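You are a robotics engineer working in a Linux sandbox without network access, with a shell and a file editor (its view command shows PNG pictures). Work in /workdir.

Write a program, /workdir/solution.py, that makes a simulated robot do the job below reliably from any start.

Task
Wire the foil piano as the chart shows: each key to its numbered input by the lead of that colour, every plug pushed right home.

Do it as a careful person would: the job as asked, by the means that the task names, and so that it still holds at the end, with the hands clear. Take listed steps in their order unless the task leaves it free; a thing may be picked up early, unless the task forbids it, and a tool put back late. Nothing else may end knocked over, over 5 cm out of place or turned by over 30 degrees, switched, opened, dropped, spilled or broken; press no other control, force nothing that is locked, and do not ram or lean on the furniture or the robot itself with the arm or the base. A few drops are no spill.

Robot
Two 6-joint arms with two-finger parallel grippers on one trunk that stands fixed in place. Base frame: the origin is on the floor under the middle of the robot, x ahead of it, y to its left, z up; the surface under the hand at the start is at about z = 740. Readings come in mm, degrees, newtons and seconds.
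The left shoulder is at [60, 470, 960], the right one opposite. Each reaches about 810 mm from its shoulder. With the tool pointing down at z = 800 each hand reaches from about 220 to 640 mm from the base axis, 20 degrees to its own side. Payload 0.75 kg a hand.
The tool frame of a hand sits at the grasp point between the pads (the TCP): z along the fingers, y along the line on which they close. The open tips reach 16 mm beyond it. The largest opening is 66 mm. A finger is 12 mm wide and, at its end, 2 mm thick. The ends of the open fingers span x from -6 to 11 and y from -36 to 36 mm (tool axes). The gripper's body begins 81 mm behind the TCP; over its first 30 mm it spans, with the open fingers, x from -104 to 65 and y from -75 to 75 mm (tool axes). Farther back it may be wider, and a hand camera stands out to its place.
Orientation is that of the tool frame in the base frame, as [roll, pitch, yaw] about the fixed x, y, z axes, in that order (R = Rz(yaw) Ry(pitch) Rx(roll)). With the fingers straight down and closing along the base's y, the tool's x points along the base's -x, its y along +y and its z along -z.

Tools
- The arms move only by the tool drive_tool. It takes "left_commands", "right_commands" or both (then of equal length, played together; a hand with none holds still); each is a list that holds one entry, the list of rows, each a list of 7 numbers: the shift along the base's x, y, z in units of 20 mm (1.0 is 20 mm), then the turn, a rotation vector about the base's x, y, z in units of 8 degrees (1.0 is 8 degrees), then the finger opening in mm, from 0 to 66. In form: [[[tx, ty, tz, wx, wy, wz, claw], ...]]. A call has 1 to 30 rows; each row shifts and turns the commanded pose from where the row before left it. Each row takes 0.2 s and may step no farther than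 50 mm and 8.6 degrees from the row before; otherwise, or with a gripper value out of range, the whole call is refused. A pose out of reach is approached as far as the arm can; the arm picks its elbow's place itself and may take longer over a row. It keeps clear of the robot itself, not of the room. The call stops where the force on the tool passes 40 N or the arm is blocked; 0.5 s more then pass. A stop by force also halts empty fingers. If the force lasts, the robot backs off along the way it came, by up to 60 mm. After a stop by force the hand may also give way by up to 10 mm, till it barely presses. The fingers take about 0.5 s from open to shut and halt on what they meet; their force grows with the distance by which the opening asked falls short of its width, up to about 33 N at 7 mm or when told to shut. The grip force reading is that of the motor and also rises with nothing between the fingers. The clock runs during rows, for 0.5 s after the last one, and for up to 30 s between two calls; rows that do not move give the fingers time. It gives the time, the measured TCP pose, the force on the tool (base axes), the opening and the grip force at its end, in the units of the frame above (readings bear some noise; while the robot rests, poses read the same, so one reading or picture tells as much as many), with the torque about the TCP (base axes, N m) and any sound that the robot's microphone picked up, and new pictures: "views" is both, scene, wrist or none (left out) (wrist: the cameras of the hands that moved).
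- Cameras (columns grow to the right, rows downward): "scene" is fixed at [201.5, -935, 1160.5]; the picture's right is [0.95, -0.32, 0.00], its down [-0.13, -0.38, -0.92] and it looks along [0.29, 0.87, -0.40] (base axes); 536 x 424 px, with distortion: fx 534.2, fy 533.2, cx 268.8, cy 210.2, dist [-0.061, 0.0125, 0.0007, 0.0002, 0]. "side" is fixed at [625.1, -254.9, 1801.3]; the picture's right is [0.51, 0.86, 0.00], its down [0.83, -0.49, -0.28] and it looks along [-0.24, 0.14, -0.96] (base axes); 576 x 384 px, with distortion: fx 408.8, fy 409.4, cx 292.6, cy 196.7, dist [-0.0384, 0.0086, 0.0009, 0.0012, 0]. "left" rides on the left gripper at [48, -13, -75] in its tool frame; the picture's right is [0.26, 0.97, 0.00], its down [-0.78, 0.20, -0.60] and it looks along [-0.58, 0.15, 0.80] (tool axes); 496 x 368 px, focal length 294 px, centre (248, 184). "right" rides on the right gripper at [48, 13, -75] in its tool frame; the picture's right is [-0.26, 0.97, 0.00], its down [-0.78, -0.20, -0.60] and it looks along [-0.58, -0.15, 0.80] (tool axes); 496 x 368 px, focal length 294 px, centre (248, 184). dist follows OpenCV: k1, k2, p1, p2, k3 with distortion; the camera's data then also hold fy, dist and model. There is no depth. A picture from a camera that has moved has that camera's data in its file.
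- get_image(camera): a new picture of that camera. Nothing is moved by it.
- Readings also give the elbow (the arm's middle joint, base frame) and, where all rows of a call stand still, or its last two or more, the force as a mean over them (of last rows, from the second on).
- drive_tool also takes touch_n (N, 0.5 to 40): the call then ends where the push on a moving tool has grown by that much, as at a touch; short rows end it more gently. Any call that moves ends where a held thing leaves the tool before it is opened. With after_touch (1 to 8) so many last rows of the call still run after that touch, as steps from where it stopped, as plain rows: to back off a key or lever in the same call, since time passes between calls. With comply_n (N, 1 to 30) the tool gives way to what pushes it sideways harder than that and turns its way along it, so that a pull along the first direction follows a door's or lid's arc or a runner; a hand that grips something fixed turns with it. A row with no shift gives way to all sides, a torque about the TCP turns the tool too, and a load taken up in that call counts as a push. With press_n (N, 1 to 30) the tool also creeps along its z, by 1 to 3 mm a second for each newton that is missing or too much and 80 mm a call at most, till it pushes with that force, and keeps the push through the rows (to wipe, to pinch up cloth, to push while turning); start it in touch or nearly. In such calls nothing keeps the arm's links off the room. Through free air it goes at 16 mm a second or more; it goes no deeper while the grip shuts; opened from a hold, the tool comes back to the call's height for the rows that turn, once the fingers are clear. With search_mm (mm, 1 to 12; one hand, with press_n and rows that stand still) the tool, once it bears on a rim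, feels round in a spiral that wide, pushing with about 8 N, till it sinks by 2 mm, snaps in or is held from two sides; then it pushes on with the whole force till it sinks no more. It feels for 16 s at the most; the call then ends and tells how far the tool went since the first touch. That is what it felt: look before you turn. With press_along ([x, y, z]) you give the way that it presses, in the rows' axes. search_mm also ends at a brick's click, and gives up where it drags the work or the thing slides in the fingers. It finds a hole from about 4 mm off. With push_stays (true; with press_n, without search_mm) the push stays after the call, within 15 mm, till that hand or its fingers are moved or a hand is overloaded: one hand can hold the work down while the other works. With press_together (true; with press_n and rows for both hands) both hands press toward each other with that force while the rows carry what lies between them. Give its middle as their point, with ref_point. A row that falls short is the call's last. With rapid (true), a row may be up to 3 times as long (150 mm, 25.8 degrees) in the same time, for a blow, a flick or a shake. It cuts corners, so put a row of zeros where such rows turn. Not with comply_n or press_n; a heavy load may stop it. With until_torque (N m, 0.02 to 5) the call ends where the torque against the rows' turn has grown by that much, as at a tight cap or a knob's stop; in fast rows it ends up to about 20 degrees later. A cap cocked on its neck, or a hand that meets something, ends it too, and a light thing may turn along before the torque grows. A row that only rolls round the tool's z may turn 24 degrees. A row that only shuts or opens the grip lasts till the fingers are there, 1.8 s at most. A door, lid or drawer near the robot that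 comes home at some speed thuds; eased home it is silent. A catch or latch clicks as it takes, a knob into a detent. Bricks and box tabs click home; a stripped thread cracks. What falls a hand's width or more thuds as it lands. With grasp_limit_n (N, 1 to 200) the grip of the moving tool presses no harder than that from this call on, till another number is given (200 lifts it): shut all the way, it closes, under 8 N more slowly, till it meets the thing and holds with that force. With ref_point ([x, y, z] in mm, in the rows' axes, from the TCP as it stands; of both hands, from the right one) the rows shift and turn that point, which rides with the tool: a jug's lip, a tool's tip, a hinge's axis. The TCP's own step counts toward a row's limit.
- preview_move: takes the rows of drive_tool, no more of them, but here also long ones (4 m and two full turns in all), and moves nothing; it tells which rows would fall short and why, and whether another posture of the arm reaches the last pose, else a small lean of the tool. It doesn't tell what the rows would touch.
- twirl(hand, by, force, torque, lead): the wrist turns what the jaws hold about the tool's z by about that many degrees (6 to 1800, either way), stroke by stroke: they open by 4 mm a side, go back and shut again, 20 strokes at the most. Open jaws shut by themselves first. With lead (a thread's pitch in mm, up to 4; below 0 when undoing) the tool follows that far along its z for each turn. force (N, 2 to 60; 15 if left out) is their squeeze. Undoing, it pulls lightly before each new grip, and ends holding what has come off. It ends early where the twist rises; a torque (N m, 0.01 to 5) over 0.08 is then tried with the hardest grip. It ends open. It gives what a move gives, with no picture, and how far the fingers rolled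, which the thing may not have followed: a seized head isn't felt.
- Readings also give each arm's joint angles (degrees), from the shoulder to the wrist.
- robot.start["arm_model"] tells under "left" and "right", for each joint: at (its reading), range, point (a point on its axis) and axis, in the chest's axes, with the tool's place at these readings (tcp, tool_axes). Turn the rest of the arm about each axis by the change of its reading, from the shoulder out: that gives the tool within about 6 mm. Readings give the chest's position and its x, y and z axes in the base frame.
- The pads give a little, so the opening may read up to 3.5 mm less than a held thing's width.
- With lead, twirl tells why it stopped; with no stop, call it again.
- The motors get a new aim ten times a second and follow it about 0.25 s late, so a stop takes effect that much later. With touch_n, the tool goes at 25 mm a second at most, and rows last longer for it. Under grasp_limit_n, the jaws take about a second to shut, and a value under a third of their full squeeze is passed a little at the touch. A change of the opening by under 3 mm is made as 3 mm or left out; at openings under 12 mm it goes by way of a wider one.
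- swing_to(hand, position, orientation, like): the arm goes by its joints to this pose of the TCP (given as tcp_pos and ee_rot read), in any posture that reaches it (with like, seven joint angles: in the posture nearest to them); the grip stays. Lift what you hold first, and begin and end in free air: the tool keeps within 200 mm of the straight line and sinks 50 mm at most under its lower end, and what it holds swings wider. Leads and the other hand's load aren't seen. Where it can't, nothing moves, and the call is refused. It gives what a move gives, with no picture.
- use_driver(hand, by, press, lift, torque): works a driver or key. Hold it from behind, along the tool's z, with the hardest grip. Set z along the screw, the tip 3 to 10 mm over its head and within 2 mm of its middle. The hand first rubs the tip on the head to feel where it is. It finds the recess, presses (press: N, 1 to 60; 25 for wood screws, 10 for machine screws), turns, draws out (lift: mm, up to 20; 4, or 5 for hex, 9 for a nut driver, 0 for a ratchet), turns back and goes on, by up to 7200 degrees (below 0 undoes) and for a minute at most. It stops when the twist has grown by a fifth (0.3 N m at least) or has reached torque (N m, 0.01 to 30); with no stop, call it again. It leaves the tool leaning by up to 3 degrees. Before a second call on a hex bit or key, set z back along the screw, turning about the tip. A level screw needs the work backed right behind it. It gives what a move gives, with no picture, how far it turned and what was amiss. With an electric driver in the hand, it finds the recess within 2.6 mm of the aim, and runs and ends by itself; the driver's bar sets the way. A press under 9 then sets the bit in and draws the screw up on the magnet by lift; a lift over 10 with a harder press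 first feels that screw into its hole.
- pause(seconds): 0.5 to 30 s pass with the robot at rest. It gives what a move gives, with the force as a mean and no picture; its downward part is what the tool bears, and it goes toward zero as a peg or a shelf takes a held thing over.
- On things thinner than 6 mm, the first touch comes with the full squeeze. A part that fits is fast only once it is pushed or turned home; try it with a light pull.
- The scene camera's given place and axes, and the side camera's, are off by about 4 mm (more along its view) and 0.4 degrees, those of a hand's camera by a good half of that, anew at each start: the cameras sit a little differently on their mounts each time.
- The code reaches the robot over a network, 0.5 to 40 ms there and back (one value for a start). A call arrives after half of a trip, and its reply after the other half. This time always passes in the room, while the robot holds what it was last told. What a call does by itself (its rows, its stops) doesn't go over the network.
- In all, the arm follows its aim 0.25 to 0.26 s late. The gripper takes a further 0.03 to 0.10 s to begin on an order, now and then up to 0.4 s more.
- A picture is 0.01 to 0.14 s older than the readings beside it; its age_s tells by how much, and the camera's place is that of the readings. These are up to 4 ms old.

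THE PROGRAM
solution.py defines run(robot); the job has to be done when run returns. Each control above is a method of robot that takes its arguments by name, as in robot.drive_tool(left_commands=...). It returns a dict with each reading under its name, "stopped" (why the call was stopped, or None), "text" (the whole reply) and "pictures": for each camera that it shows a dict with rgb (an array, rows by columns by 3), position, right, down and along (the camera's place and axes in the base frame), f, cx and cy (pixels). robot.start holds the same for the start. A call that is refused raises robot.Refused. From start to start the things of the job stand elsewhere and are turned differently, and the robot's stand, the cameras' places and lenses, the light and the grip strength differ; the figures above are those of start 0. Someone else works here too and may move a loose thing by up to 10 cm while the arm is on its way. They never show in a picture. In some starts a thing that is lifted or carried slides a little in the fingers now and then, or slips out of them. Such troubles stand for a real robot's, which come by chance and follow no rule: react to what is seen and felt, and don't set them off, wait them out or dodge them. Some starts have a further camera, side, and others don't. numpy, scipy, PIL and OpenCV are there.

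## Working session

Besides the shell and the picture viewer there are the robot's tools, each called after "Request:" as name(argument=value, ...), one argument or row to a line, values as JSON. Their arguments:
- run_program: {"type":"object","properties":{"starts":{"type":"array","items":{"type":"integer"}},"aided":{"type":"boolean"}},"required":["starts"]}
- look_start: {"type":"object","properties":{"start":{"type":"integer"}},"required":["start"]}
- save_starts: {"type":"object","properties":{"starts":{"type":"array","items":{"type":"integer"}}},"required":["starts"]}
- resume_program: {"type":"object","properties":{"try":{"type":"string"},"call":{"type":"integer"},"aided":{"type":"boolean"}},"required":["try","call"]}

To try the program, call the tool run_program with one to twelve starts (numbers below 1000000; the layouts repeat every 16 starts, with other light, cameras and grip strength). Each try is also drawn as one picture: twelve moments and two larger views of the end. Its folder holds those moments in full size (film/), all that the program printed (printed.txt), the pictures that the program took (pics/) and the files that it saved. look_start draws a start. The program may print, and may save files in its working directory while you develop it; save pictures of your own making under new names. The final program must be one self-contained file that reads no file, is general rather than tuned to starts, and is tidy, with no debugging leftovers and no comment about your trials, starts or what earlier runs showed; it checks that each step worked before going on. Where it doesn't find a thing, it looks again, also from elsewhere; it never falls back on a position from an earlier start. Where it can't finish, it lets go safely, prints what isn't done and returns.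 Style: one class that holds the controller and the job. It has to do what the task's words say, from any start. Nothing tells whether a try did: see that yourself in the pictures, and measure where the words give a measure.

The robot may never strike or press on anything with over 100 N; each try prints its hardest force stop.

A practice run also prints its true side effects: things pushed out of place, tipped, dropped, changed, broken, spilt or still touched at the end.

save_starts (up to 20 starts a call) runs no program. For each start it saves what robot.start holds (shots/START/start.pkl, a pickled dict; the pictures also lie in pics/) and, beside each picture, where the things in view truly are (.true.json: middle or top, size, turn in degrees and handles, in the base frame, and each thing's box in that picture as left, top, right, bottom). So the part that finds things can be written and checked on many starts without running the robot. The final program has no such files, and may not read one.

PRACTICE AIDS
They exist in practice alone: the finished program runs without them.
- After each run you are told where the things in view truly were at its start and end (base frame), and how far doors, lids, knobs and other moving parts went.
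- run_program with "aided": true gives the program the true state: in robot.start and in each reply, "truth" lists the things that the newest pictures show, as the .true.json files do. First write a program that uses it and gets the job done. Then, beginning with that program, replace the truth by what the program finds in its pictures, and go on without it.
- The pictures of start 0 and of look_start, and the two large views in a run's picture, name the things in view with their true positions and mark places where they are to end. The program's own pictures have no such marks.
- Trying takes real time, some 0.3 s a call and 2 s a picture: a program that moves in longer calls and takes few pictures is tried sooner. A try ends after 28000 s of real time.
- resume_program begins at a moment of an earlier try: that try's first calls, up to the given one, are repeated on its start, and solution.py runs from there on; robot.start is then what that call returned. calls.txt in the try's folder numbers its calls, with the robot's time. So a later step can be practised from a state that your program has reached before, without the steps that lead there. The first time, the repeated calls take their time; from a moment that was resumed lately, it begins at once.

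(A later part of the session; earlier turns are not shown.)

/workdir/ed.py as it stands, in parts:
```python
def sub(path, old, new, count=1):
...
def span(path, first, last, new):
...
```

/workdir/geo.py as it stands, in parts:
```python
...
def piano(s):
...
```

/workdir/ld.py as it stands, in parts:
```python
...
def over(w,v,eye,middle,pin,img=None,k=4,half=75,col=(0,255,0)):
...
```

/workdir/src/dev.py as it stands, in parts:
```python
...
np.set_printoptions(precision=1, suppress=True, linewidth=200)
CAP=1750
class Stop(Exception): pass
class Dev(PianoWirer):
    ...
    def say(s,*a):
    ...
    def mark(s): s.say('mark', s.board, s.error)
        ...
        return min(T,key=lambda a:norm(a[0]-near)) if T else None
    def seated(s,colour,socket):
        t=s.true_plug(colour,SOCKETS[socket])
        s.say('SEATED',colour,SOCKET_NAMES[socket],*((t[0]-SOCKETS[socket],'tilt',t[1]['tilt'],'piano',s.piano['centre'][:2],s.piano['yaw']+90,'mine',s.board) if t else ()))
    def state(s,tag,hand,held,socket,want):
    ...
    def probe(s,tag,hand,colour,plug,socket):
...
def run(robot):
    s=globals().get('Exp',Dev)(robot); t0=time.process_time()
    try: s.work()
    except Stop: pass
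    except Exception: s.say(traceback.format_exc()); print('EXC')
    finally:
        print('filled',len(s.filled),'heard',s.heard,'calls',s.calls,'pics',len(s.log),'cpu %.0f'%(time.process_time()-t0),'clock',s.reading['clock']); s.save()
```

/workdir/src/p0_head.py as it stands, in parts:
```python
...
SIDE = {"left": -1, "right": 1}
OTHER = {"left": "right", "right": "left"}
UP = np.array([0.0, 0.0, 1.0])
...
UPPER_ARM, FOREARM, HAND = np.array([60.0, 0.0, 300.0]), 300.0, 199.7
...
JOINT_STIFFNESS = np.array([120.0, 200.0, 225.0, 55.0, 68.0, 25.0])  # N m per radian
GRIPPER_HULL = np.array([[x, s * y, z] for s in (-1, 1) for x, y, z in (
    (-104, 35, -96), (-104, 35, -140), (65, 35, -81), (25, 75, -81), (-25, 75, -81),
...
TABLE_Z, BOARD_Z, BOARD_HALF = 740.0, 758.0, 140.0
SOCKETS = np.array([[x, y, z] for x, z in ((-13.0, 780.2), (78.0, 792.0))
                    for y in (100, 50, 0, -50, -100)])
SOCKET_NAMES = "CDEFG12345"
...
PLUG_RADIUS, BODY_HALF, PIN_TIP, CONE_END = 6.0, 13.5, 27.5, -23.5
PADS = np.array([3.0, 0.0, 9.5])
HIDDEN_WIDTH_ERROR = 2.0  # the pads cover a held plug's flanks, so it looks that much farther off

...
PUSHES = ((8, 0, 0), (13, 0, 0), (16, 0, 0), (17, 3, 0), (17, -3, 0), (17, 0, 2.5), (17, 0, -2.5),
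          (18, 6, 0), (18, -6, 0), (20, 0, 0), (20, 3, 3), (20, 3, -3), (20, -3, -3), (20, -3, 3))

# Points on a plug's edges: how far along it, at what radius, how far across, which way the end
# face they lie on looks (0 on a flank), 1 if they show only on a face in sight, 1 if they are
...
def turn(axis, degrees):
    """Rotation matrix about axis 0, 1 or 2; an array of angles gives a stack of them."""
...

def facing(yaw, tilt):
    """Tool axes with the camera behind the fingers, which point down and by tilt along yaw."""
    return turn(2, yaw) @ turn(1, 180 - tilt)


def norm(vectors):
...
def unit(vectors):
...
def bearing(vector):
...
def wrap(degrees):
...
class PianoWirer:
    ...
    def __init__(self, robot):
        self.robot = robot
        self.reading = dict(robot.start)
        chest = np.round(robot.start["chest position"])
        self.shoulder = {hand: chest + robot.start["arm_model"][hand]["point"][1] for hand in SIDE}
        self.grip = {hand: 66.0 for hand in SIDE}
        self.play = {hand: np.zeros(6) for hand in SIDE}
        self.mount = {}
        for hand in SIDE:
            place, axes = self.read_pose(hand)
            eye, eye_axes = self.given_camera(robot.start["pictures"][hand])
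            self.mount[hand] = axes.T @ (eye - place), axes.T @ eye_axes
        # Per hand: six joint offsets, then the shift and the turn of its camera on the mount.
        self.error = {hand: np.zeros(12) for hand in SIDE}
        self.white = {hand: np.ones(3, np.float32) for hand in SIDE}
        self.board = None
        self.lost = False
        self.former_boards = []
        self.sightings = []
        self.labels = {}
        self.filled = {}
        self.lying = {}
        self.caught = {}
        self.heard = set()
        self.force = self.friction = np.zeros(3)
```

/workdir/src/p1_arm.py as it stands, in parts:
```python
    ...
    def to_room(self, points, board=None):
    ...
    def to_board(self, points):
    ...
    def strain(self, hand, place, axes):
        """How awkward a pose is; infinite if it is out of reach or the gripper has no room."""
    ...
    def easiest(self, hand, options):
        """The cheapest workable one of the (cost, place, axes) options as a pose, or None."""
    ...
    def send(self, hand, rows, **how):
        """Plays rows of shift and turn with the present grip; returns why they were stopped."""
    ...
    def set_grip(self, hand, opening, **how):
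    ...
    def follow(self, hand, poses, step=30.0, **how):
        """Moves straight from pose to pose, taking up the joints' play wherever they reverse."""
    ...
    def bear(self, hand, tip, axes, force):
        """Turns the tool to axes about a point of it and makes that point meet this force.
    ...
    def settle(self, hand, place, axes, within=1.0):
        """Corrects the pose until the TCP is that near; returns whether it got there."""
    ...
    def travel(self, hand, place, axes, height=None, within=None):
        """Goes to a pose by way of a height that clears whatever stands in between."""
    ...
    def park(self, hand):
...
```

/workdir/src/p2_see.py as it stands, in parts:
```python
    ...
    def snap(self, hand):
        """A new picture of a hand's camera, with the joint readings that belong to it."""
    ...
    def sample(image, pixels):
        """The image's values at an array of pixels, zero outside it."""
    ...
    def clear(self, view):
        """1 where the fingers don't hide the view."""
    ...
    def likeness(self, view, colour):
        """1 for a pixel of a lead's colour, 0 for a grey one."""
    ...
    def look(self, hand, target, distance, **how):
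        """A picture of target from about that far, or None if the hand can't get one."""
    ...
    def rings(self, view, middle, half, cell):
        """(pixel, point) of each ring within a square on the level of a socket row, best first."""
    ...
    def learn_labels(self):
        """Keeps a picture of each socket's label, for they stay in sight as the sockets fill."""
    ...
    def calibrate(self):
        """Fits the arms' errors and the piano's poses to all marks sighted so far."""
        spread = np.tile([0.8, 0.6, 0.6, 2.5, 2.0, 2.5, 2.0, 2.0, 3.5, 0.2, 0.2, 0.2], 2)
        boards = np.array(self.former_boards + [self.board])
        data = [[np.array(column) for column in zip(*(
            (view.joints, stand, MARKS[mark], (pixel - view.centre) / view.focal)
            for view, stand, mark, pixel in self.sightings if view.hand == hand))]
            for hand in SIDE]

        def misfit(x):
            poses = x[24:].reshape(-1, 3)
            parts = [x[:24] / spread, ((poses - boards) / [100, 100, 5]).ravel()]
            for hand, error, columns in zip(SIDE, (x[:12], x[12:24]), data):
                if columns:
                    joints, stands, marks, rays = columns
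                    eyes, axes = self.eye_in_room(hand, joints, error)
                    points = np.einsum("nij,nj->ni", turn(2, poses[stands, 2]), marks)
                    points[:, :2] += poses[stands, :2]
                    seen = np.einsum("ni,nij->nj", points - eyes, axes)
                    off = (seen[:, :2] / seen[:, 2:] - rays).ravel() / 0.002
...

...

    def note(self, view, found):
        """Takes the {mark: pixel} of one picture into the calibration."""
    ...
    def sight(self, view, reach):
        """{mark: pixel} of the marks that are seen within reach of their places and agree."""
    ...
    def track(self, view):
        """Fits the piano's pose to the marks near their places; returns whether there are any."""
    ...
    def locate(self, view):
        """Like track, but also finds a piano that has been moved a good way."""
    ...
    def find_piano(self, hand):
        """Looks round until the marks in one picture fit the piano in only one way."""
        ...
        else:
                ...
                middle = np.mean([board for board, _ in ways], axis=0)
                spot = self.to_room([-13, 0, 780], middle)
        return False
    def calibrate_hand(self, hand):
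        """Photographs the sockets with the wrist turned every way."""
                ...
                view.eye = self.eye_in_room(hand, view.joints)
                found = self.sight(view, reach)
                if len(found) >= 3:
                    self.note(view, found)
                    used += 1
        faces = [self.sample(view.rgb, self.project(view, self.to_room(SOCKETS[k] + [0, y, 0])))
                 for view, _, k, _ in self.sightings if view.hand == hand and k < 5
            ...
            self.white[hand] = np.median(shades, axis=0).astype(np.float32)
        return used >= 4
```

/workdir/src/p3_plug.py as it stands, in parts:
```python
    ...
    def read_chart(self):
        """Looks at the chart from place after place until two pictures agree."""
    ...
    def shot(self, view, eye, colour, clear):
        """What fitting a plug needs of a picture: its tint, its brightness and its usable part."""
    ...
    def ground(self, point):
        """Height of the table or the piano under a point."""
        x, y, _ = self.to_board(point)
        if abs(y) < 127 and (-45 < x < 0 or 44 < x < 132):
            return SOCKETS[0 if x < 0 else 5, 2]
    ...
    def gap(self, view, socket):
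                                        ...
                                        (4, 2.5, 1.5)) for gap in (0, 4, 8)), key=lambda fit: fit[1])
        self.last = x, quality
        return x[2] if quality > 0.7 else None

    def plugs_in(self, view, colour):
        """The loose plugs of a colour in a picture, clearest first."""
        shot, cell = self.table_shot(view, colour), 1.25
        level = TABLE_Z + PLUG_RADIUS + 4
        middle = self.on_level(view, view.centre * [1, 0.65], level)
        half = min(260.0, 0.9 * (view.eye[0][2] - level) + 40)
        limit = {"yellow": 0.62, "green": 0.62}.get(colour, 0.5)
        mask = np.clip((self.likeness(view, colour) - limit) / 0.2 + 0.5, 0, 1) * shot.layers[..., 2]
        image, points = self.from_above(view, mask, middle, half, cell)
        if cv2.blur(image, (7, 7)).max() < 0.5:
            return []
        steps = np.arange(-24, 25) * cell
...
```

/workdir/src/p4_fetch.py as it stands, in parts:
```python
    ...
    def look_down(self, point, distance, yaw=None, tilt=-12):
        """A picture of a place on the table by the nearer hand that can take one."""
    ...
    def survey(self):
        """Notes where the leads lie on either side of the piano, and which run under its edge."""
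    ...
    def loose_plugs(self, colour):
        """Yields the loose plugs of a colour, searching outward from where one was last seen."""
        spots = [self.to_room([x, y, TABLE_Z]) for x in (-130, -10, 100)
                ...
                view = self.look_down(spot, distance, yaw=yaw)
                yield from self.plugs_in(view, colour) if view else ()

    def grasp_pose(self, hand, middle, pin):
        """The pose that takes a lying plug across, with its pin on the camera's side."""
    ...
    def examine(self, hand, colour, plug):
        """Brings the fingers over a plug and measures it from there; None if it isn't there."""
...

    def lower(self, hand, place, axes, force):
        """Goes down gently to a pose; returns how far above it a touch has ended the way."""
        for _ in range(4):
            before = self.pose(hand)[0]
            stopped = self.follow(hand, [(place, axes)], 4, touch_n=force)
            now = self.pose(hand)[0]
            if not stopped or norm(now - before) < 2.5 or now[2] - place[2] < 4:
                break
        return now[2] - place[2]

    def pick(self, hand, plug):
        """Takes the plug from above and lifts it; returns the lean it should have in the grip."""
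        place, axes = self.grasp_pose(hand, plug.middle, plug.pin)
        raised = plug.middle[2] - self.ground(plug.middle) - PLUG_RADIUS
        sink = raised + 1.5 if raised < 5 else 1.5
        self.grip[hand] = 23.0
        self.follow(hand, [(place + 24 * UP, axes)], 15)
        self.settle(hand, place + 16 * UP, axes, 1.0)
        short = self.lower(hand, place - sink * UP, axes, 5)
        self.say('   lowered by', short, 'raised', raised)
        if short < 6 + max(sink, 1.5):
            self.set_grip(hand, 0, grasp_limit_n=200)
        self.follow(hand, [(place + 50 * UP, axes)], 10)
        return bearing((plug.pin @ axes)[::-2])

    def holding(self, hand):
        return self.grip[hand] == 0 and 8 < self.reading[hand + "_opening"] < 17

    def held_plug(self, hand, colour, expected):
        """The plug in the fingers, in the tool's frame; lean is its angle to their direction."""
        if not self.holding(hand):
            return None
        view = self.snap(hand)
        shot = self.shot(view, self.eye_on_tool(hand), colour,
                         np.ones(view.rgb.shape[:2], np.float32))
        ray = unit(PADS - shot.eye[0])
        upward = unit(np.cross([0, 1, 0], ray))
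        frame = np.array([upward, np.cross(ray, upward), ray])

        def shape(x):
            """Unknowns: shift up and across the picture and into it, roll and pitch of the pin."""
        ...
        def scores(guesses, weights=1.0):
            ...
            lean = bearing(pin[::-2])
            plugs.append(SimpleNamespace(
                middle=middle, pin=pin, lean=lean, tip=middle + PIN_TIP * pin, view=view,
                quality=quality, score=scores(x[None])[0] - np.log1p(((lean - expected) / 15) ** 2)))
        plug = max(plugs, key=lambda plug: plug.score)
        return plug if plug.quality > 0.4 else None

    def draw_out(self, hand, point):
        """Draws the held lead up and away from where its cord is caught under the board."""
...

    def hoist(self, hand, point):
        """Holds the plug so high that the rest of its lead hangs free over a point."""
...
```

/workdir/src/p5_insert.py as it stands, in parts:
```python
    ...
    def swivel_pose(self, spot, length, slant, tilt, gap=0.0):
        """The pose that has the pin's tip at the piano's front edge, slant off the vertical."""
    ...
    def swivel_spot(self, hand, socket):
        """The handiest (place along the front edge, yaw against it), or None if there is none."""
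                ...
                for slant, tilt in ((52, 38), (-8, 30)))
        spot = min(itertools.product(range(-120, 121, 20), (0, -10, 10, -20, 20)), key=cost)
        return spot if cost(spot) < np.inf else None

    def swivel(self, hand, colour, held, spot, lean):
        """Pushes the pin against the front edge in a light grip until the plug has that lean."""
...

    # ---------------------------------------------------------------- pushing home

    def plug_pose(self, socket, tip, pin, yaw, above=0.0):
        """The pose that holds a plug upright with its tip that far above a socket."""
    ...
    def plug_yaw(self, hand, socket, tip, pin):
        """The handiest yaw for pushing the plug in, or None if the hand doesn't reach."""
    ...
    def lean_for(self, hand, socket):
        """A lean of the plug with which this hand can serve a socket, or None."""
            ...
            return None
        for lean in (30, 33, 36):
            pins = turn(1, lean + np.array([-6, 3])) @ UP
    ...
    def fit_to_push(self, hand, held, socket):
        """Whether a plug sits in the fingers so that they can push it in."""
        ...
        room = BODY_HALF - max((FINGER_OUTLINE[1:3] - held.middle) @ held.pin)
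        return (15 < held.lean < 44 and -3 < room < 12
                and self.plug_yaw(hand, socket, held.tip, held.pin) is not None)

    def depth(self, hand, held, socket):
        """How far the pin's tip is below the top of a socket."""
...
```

```bash
cd /workdir && python3 - <<'EOF'
from ed import *
# ---- head
sub('p0_head.py','((-13.0, 780.2), (78.0, 792.0))','((-11.0, 780.2), (80.0, 792.0))')
sub('p0_head.py','HIDDEN_WIDTH_ERROR = 2.0','HIDDEN_WIDTH_ERROR = 0.9')
sub('p0_head.py','''(20, -3, -3), (20, -3, 3))
''','''(20, -3, -3), (20, -3, 3))
LAST_PUSHES = ((15, 0, 0), (19, 0, 0), (19, 2, 0), (19, -2, 0), (19, 0, 2), (19, 0, -2), (21, 0, 0))
''')
sub('p0_head.py','''GRIPPER_HULL =''','''# Usual errors of a hand: six joint offsets, then the shift and the turn of its camera on the mount.
ERROR_SPREAD = np.array([0.8, 0.6, 0.6, 2.5, 2.0, 2.5, 2.0, 2.0, 3.5, 0.2, 0.2, 0.2])
GRIPPER_HULL =''')
span('p0_head.py','        # Per hand: six joint','\n    # -----' if '\n    # -----' in open('src/p0_head.py').read() else None,'''        self.error = {hand: np.zeros(12) for hand in SIDE}
        self.white = {hand: np.ones(3, np.float32) for hand in SIDE}
        self.board = None  # x, y and yaw of the piano
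        self.former_boards = []
        self.sightings = []  # (view, number of the piano's stand, mark, pixel)
        self.labels = {}
        self.lying = {}  # colour: a loose plug as it was last seen
        self.caught = {}  # colour: where the cord runs under the piano
        self.filled = {}  # socket: colour of the plug in it
        self.home = set()  # sockets whose plugs were seen to be right home
        self.tried = []  # places where the present plug was missed or put down
        self.lean = 90.0  # expected angle between the held plug and the fingers
        self.heard = set()
        self.force = self.friction = np.zeros(3)

''')
# ---- see
sub('p2_see.py','np.tile([0.8, 0.6, 0.6, 2.5, 2.0, 2.5, 2.0, 2.0, 3.5, 0.2, 0.2, 0.2], 2)','np.tile(ERROR_SPREAD, 2)')
sub('p2_see.py','self.to_room([-13, 0, 780], middle)','self.to_room(SOCKETS[2], middle)')
sub('p2_see.py','''                found = self.sight(view, reach)
                if len(found) >= 3:
                    self.note(view, found)
                    used += 1
''','''                found = self.sight(view, reach)
                self.note(view, found if len(found) >= 3 else {})
                used += len(found) >= 3
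''')
sub('p2_see.py','''        return used >= 4
''','''        return used >= 4 and abs(self.error[hand] / ERROR_SPREAD).max() < 4.5

    def get_bearings(self):
        """Finds the piano and calibrates both hands on it; starts over if that doesn't add up."""
        for _ in range(3):
            self.error = {hand: np.zeros(12) for hand in SIDE}
            self.board, self.former_boards, self.sightings = None, [], []
            if ((self.find_piano("right") or self.find_piano("left"))
                    and self.calibrate_hand("right") and self.calibrate_hand("left")):
                self.learn_labels()
                return True
            self.say('bearings again', self.error)
        return False

    def check_piano(self, hand):
        """Makes sure that the piano is where it is believed to be."""
        view = self.look(hand, self.to_room([10, -40 * SIDE[hand], 785]), 250, tilt=5, lead=18)
        if not (view and self.locate(view)):
            self.say('   find piano')
            self.find_piano(hand) or self.find_piano(OTHER[hand])
''')
# ---- plug
sub('p3_plug.py','(-45 < x < 0 or 44 < x < 132)','(-45 < x < 2 or 45 < x < 134)')
sub('p3_plug.py','''        self.last = x, quality
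        return x[2] if quality > 0.7 else None
''','''        return x[2] if quality > 0.7 else None

    def review(self, view, socket, tolerance):
        """Notes if a picture shows a filled socket's plug to be home or gone; returns its gap."""
        gap = self.gap(view, socket)
        if gap is not None and gap < tolerance:
            self.home.add(socket)
        for pixel, _ in self.rings(view, self.to_room(SOCKETS[socket]), 3, 0.4)[:gap is None]:
            if self.sample(self.likeness(view, self.filled[socket]), pixel[None])[0] < 0.3:
                self.say('   EMPTY', socket)
                del self.filled[socket]
        return gap
''')
# ---- fetch
sub('p4_fetch.py','''        """Yields the loose plugs of a colour, searching outward from where one was last seen."""''','''        """Yields picture by picture the loose plugs of a colour, from where one was last seen."""''')
sub('p4_fetch.py','''                yield from self.plugs_in(view, colour) if view else ()
''','''                yield self.plugs_in(view, colour) if view else []
''')
span('p4_fetch.py','    def lower(','        view = self.snap(hand)\n        shot = self.shot(view, self.eye_on_tool','''    def lower(self, hand, place, axes, force):
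        """Goes down gently to a pose; returns how far above it a touch has ended the way."""
        for _ in range(4):
            before = self.pose(hand)[0]
            self.follow(hand, [(place, axes)], 4, touch_n=force)
            now = self.pose(hand)[0]
            if norm(now - before) < 2.5 or now[2] - place[2] < 4:
                break
        return now[2] - place[2]

    def pick(self, hand, plug):
        """Takes a plug from above and lifts it, stepping aside where a finger lands on something."""
        place, axes = self.grasp_pose(hand, plug.middle, plug.pin)
        raised = plug.middle[2] - self.ground(plug.middle) - PLUG_RADIUS
        sink = raised + 1.5 if raised < 5 else 1.5
        outward = axes[:, 1] * np.sign(axes[:2, 1] @ (place[:2] - self.board[:2]))
        self.lean = bearing((plug.pin @ axes)[::-2])
        self.grip[hand] = 23.0
        for aside in (0, 4, -4, 9):
            above = place + min(aside, 4) * outward + 17 * UP
            short = self.lower(hand, above + 5 * UP, axes, 8)
            if short < 6:
                self.settle(hand, above, axes, 1.0)
                short = self.lower(hand, place + aside * outward - sink * UP, axes, 5)
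                self.say('   lowered by', short, 'raised', raised, 'aside', aside)
                if short < 6 + max(sink, 1.5):
                    self.set_grip(hand, 0, grasp_limit_n=200)
                    break
            else: self.say('   blocked', short, aside)
            self.follow(hand, [(self.pose(hand)[0] + 12 * UP, axes)])
        if not self.holding(hand):
            self.say('   missed', self.grip[hand], self.reading[hand + '_opening'])
            self.tried.append(plug.middle)
            self.set_grip(hand, 23)
        self.follow(hand, [(self.pose(hand)[0] + 50 * UP, axes)], 10)

    def holding(self, hand):
        return self.grip[hand] == 0 and 8 < self.reading[hand + "_opening"] < 13

    def held_plug(self, hand, colour):
        """The plug in the fingers, in the tool's frame; lean is its angle to their direction."""
        if not self.holding(hand):
            return None
''')
sub('p4_fetch.py','''            plugs.append(SimpleNamespace(
                middle=middle, pin=pin, lean=lean, tip=middle + PIN_TIP * pin, view=view,
                quality=quality, score=scores(x[None])[0] - np.log1p(((lean - expected) / 15) ** 2)))
        plug = max(plugs, key=lambda plug: plug.score)
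        return plug if plug.quality > 0.4 else None
''','''            score = scores(x[None])[0] - np.log1p(((lean - self.lean) / 15) ** 2)
            plugs.append(SimpleNamespace(middle=middle, pin=pin, tip=middle + PIN_TIP * pin,
                                         lean=lean, quality=quality, score=score, view=view))
        plug = max(plugs, key=lambda plug: plug.score)
        if plug.quality < 0.55:
            return None
        self.lean = plug.lean
        return plug
''')
span('p4_fetch.py','    def hoist(',None,'''    def hoist(self, hand, point, yaw=None, anchor=None):
        """Holds the plug so high over a point that its cord hangs free or is nearly taut."""
        yaw = bearing(-self.pose(hand)[1][:, 0]) if yaw is None else yaw
        options = []
        for more, tilt, height in itertools.product(range(-180, 180, 30), (0, 15, -15, 30),
                                                    range(380, 220, -30)):
            place = np.r_[point[:2], TABLE_Z + height] - turn(2, yaw + more) @ [35, 0, 0]
            if anchor is None or norm(place - anchor) < 300:
                options.append(((more / 90) ** 2 + abs(tilt) / 30 + (380 - height) / 15,
                                place, facing(yaw + more, tilt)))
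        pose = self.easiest(hand, options)
        self.say('   hoist', None if pose is None else self.to_board(pose[0]))
        if pose:
            self.travel(hand, *pose, 920)

    def lay_out(self, hand, colour):
        """Leaves the held lead's other plug beside the piano, where the cord won't fling it."""
        y = self.to_board(self.pose(hand)[0])[1]
        side = np.sign(y) if abs(y) > BOARD_HALF else -SIDE[hand]
        spot = self.to_room([-65, side * (BOARD_HALF + 75), TABLE_Z])
        self.hoist(hand, spot)
        self.lying[colour] = SimpleNamespace(middle=spot, pin=UP)

    def resting_pose(self, hand, taker, colour):
        """The pose that lays the held plug flat and in line with its cord, in reach of taker."""
        anchor, now = self.anchor(colour), self.pose(hand)[0]
        source = self.lying[colour].middle if anchor is None else anchor
        others = self.tried + [plug.middle - back * plug.pin for other, plug in self.lying.items()
                               if other not in self.filled.values() for back in (0, 60, 120)]
        spots = [(x, side * y) for x in range(-125, 0, 30) for y in (180, 205, 230) for side in (-1, 1)]
        spots += itertools.product((-110, -85), range(-100, 101, 25))
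        flat, options = np.clip(self.lean - 90, -28, 16), []
        for x, y in spots:
            middle = self.to_room([x, y, 0])
            middle[2] = self.ground(middle) + PLUG_RADIUS
            cost = (norm(middle - now) / 150 + 3 * (abs(y) < BOARD_HALF)
                    + max(0, norm(middle - source) - 240) / 5
                    + sum(max(0, 60 - norm(middle - other)) for other in others) / 20)
            beyond = 20 * unit(middle + HAND * UP - self.shoulder[taker])
            for askew, tilt in itertools.product(range(-60, 61, 20), {flat, flat / 2}):
                yaw = bearing(source - middle) + askew
                axes = facing(yaw, -abs(tilt) if flat < 0 else tilt)
                taking = 2 * self.strain(taker, middle + beyond - facing(yaw, 0) @ PADS, facing(yaw, 0))
                options.append((cost + taking + (askew / 40) ** 2 + abs(tilt - flat) / 5,
                                middle + abs(tilt) / 8 * UP - axes @ PADS, axes))
        return self.easiest(hand, options)

    def let_go(self, hand):
        """Opens the fingers and draws them back."""
        self.set_grip(hand, 24, grasp_limit_n=200)
        place, axes = self.pose(hand)
        self.follow(hand, [(place - 50 * axes[:, 2] + 6 * UP, axes)], 12)

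    def lay_down(self, hand, taker, colour):
        """Puts the held plug down for taker to pick up, or else where it is."""
        place, axes = (self.resting_pose(hand, taker, colour) or self.resting_pose(hand, hand, colour)
                       or (self.pose(hand)[0] * [1, 1, 0] + TABLE_Z * UP, facing(0, 0)))
        self.say('lay down', hand, self.to_board(place), 'yaw', wrap(bearing(axes[:, 0]) - self.board[2]), 'lean', self.lean)
        self.travel(hand, np.r_[place[:2], 830], axes, 860)
        self.lower(hand, place + 14 * UP, axes, 4)
        self.set_grip(hand, 0, grasp_limit_n=4)
        self.lower(hand, place, axes, 4)
        self.let_go(hand)
        self.lying[colour] = SimpleNamespace(middle=place, pin=axes[:, 0])
        self.tried.append(place)
''')
sub('p4_fetch.py','facing(yaw, -abs(tilt) if flat < 0 else tilt)','facing(yaw, tilt)')
# ---- insert
sub('p5_insert.py','(0, -10, 10, -20, 20)), key=cost)','range(-40, 41, 10)), key=cost)')
span('p5_insert.py','    def swivel(self','    # ---------------------------------------------------------------- pushing','''    def swivel(self, hand, held, spot, lean, margin):
        """Pushes the pin against the front edge in a light grip until the plug has that lean."""
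        length = (held.tip - PADS) @ held.pin
        widest = max(min(held.lean + 20, 92), min(held.lean, 102))
        start, end = np.array([widest - 38, 38, 3]), np.array([lean - 30, 30, 2])
        place, axes = self.swivel_pose(spot, length, *start[:2], margin)
        away = turn(2, self.board[2]) @ [-1, 0, 0]
        if not self.travel(hand, place + 28 * UP, axes):
            return
        self.settle(hand, place + 18 * UP, axes, 1.5)
        short = self.lower(hand, place, axes, 5)
        if short < 6:
            self.set_grip(hand, 0, grasp_limit_n=3)
            self.follow(hand, [self.swivel_pose(spot, length, *stage)
                               for stage in np.linspace(start, end, 7)], 2.5)
            self.say('   limit 3 aim', lean, 'swivel end', self.to_board(self.pose(hand)[0]) - self.to_board(self.swivel_pose(spot, length, *end)[0]), spot)
            self.set_grip(hand, 0, grasp_limit_n=200)
            self.lean = lean
        else: self.say('   swivel blocked', short)
        place, axes = self.pose(hand)
        self.follow(hand, [(place + 6 * away + 4 * UP, axes), (place + 8 * away + 50 * UP, axes)])

''')
sub('p5_insert.py','for lean in (30, 33, 36):','for lean in (30, 34, 38):')
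sub('p5_insert.py','15 < held.lean < 44 and','10 < held.lean < 47 and')
span('p5_insert.py','    def depth(',None,'''    def offset(self, hand, held, socket):
        """The way from the pin's tip to the mouth of a socket; its z is how deep the pin is in."""
        place, axes = self.pose(hand)
        return self.to_room(SOCKETS[socket]) - place - axes @ held.tip

    def engaged(self, hand, held, socket):
        """Whether a plug is held upright with its pin in the socket."""
        if held is None:
            return False
        off = self.offset(hand, held, socket)
        self.say('   engaged?', off, held.lean, held.quality)
        return norm(off[:2]) < 7 and 3.5 < off[2] < 18 and (self.pose(hand)[1] @ held.pin)[2] < -0.96

    def enter(self, hand, held, socket, yaw, ahead):
        """Lowers the pin into the socket as far as it goes freely, feeling for the hole if need be."""
        place, axes = self.plug_pose(socket, held.tip, held.pin, yaw)
        aim = ahead * turn(2, yaw)[:, 0]
        for _ in range(3):
            self.follow(hand, [(place + aim + 11 * UP, axes)])
            self.settle(hand, place + aim + 7 * UP, axes, 0.7)
            self.follow(hand, [(place + aim + 3 * UP, axes)], 3)
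            self.friction = self.force
            self.lower(hand, place + aim - 14 * UP, axes, 4)
            self.state('lowered', hand, held, socket, axes)
            off = self.offset(hand, held, socket) + aim
            if off[2] > 1.5 or norm(off[:2]) < 2:
                break
        if off[2] < 5:
            self.send(hand, np.zeros((10, 6)), press_n=5, search_mm=5, press_along=[0, 0, -1])
            self.play[hand] = np.zeros(6)
            self.state('searched', hand, held, socket, axes)

    def push(self, hand, held, socket, yaw, pushes):
        """Presses and rocks the plug until it snaps, slips in the fingers or keels over."""
        upright = self.plug_pose(socket, held.tip, held.pin, yaw)[1]
        start, heard = self.offset(hand, held, socket), set(self.heard)
        for force, forward, sideways in pushes:
            rock = turn(2, yaw) @ turn(1, forward) @ turn(0, sideways) @ turn(2, -yaw)
            self.bear(hand, held.tip, rock @ upright, self.friction + force * UP)
            self.state('push%d,%d,%d' % (force, forward, sideways), hand, held, socket, upright)
            off = self.offset(hand, held, socket)
            if self.heard != heard or off[2] > 17.5 or norm((off - start)[:2]) > 5.5:
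                break

    def seat(self, hand, colour, held, socket, yaw):
        """Pushes an engaged plug home and lets go; takes a new hold while it is seen to stand out."""
        for attempt in range(3):
            if "snap" not in self.heard:
                self.push(hand, held, socket, yaw, PUSHES)
            if "snap" in self.heard:
                self.push(hand, held, socket, yaw, LAST_PUSHES if attempt else LAST_PUSHES[:2])
            for _ in range(2):
                self.bear(hand, held.tip, self.pose(hand)[1], 0.2 * self.force)
            if (self.holding(hand) and "snap" not in self.heard and socket not in self.filled
                    and not self.engaged(hand, self.held_plug(hand, colour), socket)):
                return
            self.let_go(hand)
            self.filled[socket] = colour
            view = self.snap(hand)
            self.track(view)
            gap = self.review(view, socket, 0.4)
            self.seated(colour, socket, gap)
            if socket in self.home or socket not in self.filled or attempt == 2:
                return
            if gap is None and "snap" in self.heard:
                return
            held = self.regrip(hand, colour, socket, yaw, np.clip(gap or 5, 0, 9))
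            if held is None:
                return

    def regrip(self, hand, colour, socket, yaw, gap):
        """Takes hold of a plug that stands out of its socket by gap; None if that fails."""
        self.lean = 30
        pin = turn(1, self.lean) @ UP
        place, axes = self.plug_pose(socket, PADS + 30 * pin, pin, yaw, gap + BODY_HALF - PIN_TIP)
        self.grip[hand] = 22.0
        if norm(self.pose(hand)[0] - place) > 70:
            self.park(OTHER[hand])
            self.travel(hand, place - 50 * axes[:, 2], axes, 890)
        self.settle(hand, place - 30 * axes[:, 2], axes, 1.5)
        self.follow(hand, [(place, axes)], 8)
        self.settle(hand, place, axes, 1.0)
        self.set_grip(hand, 0)
        held = self.held_plug(hand, colour)
        self.probe('regripped', hand, colour, held, socket)
        if self.engaged(hand, held, socket):
            return held
        self.let_go(hand)
        return None

    def take_seated(self, socket):
        """Takes hold of the plug in a socket; returns the hand, the plug and the yaw, or None."""
        pin = turn(1, 30) @ UP
        for hand in sorted(SIDE, key=lambda hand: (self.lean_for(hand, socket) is None,
                                                   SIDE[hand] * self.to_room(SOCKETS[socket])[1])):
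            yaw = self.plug_yaw(hand, socket, PADS + 30 * pin, pin)
            held = yaw is not None and self.regrip(hand, self.filled[socket], socket, yaw, 1)
            if held:
                self.friction = np.zeros(3)
                return hand, held, yaw
        return None

    def insert(self, hand, colour, held, socket, ahead):
        """Carries the plug over a socket and pushes it home; returns whether the piano was found."""
        yaw = self.plug_yaw(hand, socket, held.tip, held.pin)
        for back, above in ((60, 75), (120, 130)):
            place, axes = self.plug_pose(socket, held.tip, held.pin, yaw, above)
            self.travel(hand, place - back * turn(2, yaw)[:, 0], axes, 875)
            if self.locate(self.snap(hand)):
                break
            self.say('   no rings')
        else:
            return False
        if self.travel(hand, *self.plug_pose(socket, held.tip, held.pin, yaw, 18), 0):
            held = self.held_plug(hand, colour)
            self.probe('hover', hand, colour, held, socket)
            if self.fit_to_push(hand, held, socket):
                self.track(held.view)
                self.heard.clear()
                self.enter(hand, held, socket, yaw, ahead)
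                self.probe('at', hand, colour, held, socket)
                if "snap" in self.heard or self.engaged(hand, self.held_plug(hand, colour), socket):
                    self.seat(hand, colour, held, socket, yaw)
        if self.grip[hand] == 0:
            place, axes = self.pose(hand)
            self.follow(hand, [(place + 35 * UP, axes)], 5)
        return True

    def unplug(self, socket):
        """Pulls a lead's first plug out again and lifts the lead clear; returns the hand or None."""
        taken = self.take_seated(socket)
        if taken is None:
            return None
        hand, held, _ = taken
        for force in (6, 10, 13, 16, 19):
            self.bear(hand, held.tip, self.pose(hand)[1], -force * UP)
            self.state('pull%d' % force, hand, held, socket, self.pose(hand)[1])
            if self.offset(hand, held, socket)[2] < 6 and self.holding(hand):
                del self.filled[socket]
                self.home.discard(socket)
                self.hoist(hand, self.to_room(SOCKETS[socket]))
                return hand
        self.let_go(hand)
        return None

    # ---------------------------------------------------------------- the job

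    def fetch(self, colour, socket):
        """Tries to pick up a plug of a colour, by preference with a hand that can serve the socket.

        Returns the hand, or None if no plug is found within reach.
        """
        unable = {hand: self.lean_for(hand, socket) is None for hand in SIDE}

        def drawback(choice):
            plug, hand = choice
            return (2 * unable[hand] + sum(norm(plug.middle - place) < 15 for place in self.tried)
                    + 4 * (1 - plug.quality) + norm(plug.middle - self.shoulder[hand]) / 1000)

        for plugs in self.loose_plugs(colour):
            for plug, hand in sorted(itertools.product(plugs, SIDE), key=drawback):
                if self.grasp_pose(hand, plug.middle, plug.pin):
                    plug = self.examine(hand, colour, plug)
                    if plug and self.grasp_pose(hand, plug.middle, plug.pin):
                        self.probe('examined', hand, colour, plug, None)
                        self.pick(hand, plug)
                        return hand
        return None

    def serve(self, hand, colour, socket):
        """Swivels the held plug as far as needed and plugs it in."""
        spot, lean = self.swivel_spot(hand, socket), self.lean_for(hand, socket)
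        if self.anchor(colour) is not None:
            self.hoist(hand, self.to_room([-110, spot[0], 0]), self.board[2] + 180 + spot[1],
                       self.anchor(colour))
        margins, aims = [24, 16, 9], [-1.5, 1.5, 0]
        while aims and self.holding(hand):
            held = self.held_plug(hand, colour)
            if held is None:
                place, axes = self.pose(hand)
                self.follow(hand, [(place + 15 * UP, turn(2, 15 * SIDE[hand]) @ axes)])
                held = self.held_plug(hand, colour)
            self.probe('picked' if len(margins) + len(aims) == 6 else 'swivelled' if len(aims) == 3 else 'again', hand, colour, held, socket)
            if self.fit_to_push(hand, held, socket):
                if not self.insert(hand, colour, held, socket, aims.pop()):
                    return
            elif held and margins and lean + 5 < held.lean < 115:
                self.swivel(hand, held, spot, lean, margins.pop())
            else:
                return

    def connect(self, colour, socket, hand=None):
        """Gets a plug of a colour into a socket, beginning with one that hand may hold already."""
        fresh, misses, self.tried = self.anchor(colour) is None, 0, []
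        for _ in range(7):
            hand = hand if hand and self.holding(hand) else self.fetch(colour, socket)
            if hand is None:
                break
            if not self.holding(hand):
                misses += 1
                if misses == 3 and self.anchor(colour) is not None:
                    break
                continue
            if colour in self.caught:
                self.draw_out(hand, self.caught.pop(colour))
                self.say('   drawn out')
            if fresh:
                self.lay_out(hand, colour)
                fresh = False
            if self.lean_for(hand, socket) is None and self.holding(hand):
                self.lay_down(hand, OTHER[hand], colour)
                continue
            if self.holding(hand):
                self.serve(hand, colour, socket)
            if socket in self.filled:
                break
            if self.holding(hand):
                self.lay_down(hand, hand, colour)
            self.check_piano(hand)

    def wire(self, colour, key, socket):
        """Plugs in both ends of a lead, and starts anew if the second plug can't be had."""
        holder = None
        for last in (False, True):
            if key not in self.filled:
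                self.say('---', colour, SOCKET_NAMES[key])
                self.connect(colour, key, holder)
            if key in self.filled and socket not in self.filled:
                self.say('---', colour, SOCKET_NAMES[socket])
                self.connect(colour, socket)
            if key not in self.filled or socket in self.filled or last:
                return
            holder = self.unplug(key)

    def inspect(self):
        """Looks at all plugs anew, and pushes those again that aren't seen to be home."""
        self.home.clear()
        self.check_piano("right")
        for x, y, yaw in ((30, -60, 0), (30, 60, 0), (10, 0, 0), (10, -60, 60), (10, 60, -60),
                          (60, -60, -30), (60, 60, 30), (0, -90, -40), (0, 90, 40)):
            doubtful = sorted(set(self.filled) - self.home)
            view = doubtful and self.look_down(self.to_room([x, y, 800]), 210, yaw=yaw, tilt=25)
            if view and self.track(view):
                gaps = [self.review(view, socket, 1.5) for socket in doubtful]
                self.say('gaps', [(SOCKET_NAMES[k], g if g is None else round(float(g), 1)) for k, g in zip(doubtful, gaps)])
        for socket in sorted(set(self.filled) - self.home):
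            self.say('--- again', SOCKET_NAMES[socket])
            taken = self.take_seated(socket)
            if taken:
                self.heard.clear()
                self.seat(taken[0], self.filled[socket], taken[1], socket, taken[2])

    def work(self):
        """Does the job; returns what is left undone."""
        if not self.get_bearings():
            return ["all leads, for the piano wasn't found"]
        wiring = self.read_chart()
        self.say('chart', wiring)
        if wiring is None:
            return ["all leads, for the chart couldn't be read"]
        self.survey()
        order = sorted(wiring, key=lambda colour: abs(self.to_board(self.lying[colour].middle)[1])
                       if colour in self.lying else np.inf)
        self.mark()
        for _ in range(3):
            for colour in order:
                self.wire(colour, *wiring[colour])
            self.inspect()
            if len(self.home) == len(SOCKETS):
                break
        return [f"{colour} plug in socket {SOCKET_NAMES[socket]}" for colour in order
                for socket in wiring[colour] if socket not in self.home]

    def run(self):
        try:
            undone = self.work()
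        except self.robot.Refused as refusal:
            undone = [f"the rest of the wiring, for a move was refused ({refusal})"]
        for hand in SIDE:
            if self.grip[hand] == 0:
                place, axes = self.pose(hand)
                self.lower(hand, np.r_[place[:2], TABLE_Z + 10], axes, 5)
                self.let_go(hand)
            self.park(hand)
        print("Not done: " + "; ".join(undone) if undone else "All ten plugs are home.")
''')
sub('dev.py','def seated(s,colour,socket):','def seated(s,colour,socket,gap):')
sub('dev.py',"s.say('SEATED',colour,SOCKET_NAMES[socket],*((t[0]-SOCKETS[socket],'tilt',t[1]['tilt'],'piano',s.piano['centre'][:2],s.piano['yaw']+90,'mine',s.board) if t else ()))","s.say('SEATED',colour,SOCKET_NAMES[socket],*((t[0]-SOCKETS[socket],'tilt',t[1]['tilt'],'piano',s.piano['centre'][:2],s.piano['yaw']+90) if t else ()),'mine',s.board,'gap',gap)")
sub('dev.py','try: s.work()','try: s.run()')
sub('dev.py','CAP=1750','CAP=2100')
EOF
./mk.sh; python3 -c "import solution"; python3 -m pyflakes solution.py 2>&1 | head; sed -n 108,140p src/p0_head.py; tail -5 src/p1_arm.py; tail -3 src/p2_see.py
```

```text
python3.13: No module named pyflakes
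    """Controller and job."""

    def __init__(self, robot):
        self.robot = robot
        self.reading = dict(robot.start)
        chest = np.round(robot.start["chest position"])
        self.shoulder = {hand: chest + robot.start["arm_model"][hand]["point"][1] for hand in SIDE}
        self.grip = {hand: 66.0 for hand in SIDE}
        self.play = {hand: np.zeros(6) for hand in SIDE}
        self.mount = {}
        for hand in SIDE:
            place, axes = self.read_pose(hand)
            eye, eye_axes = self.given_camera(robot.start["pictures"][hand])
            self.mount[hand] = axes.T @ (eye - place), axes.T @ eye_axes
        self.error = {hand: np.zeros(12) for hand in SIDE}
        self.white = {hand: np.ones(3, np.float32) for hand in SIDE}
        self.board = None  # x, y and yaw of the piano
        self.former_boards = []
        self.sightings = []  # (view, number of the piano's stand, mark, pixel)
        self.labels = {}
        self.lying = {}  # colour: a loose plug as it was last seen
        self.caught = {}  # colour: where the cord runs under the piano
        self.filled = {}  # socket: colour of the plug in it
        self.home = set()  # sockets whose plugs were seen to be right home
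        self.tried = []  # places where the present plug was missed or put down
        self.lean = 90.0  # expected angle between the held plug and the fingers
        self.heard = set()
        self.force = self.friction = np.zeros(3)

        place = self.shoulder[hand] + [215, 0, 40]
        if norm(self.pose(hand)[0] - place) > 40:
            self.grip[hand] = 66.0
            self.travel(hand, place, facing(0, 0))

            self.say('   find piano')
            self.find_piano(hand) or self.find_piano(OTHER[hand])
```

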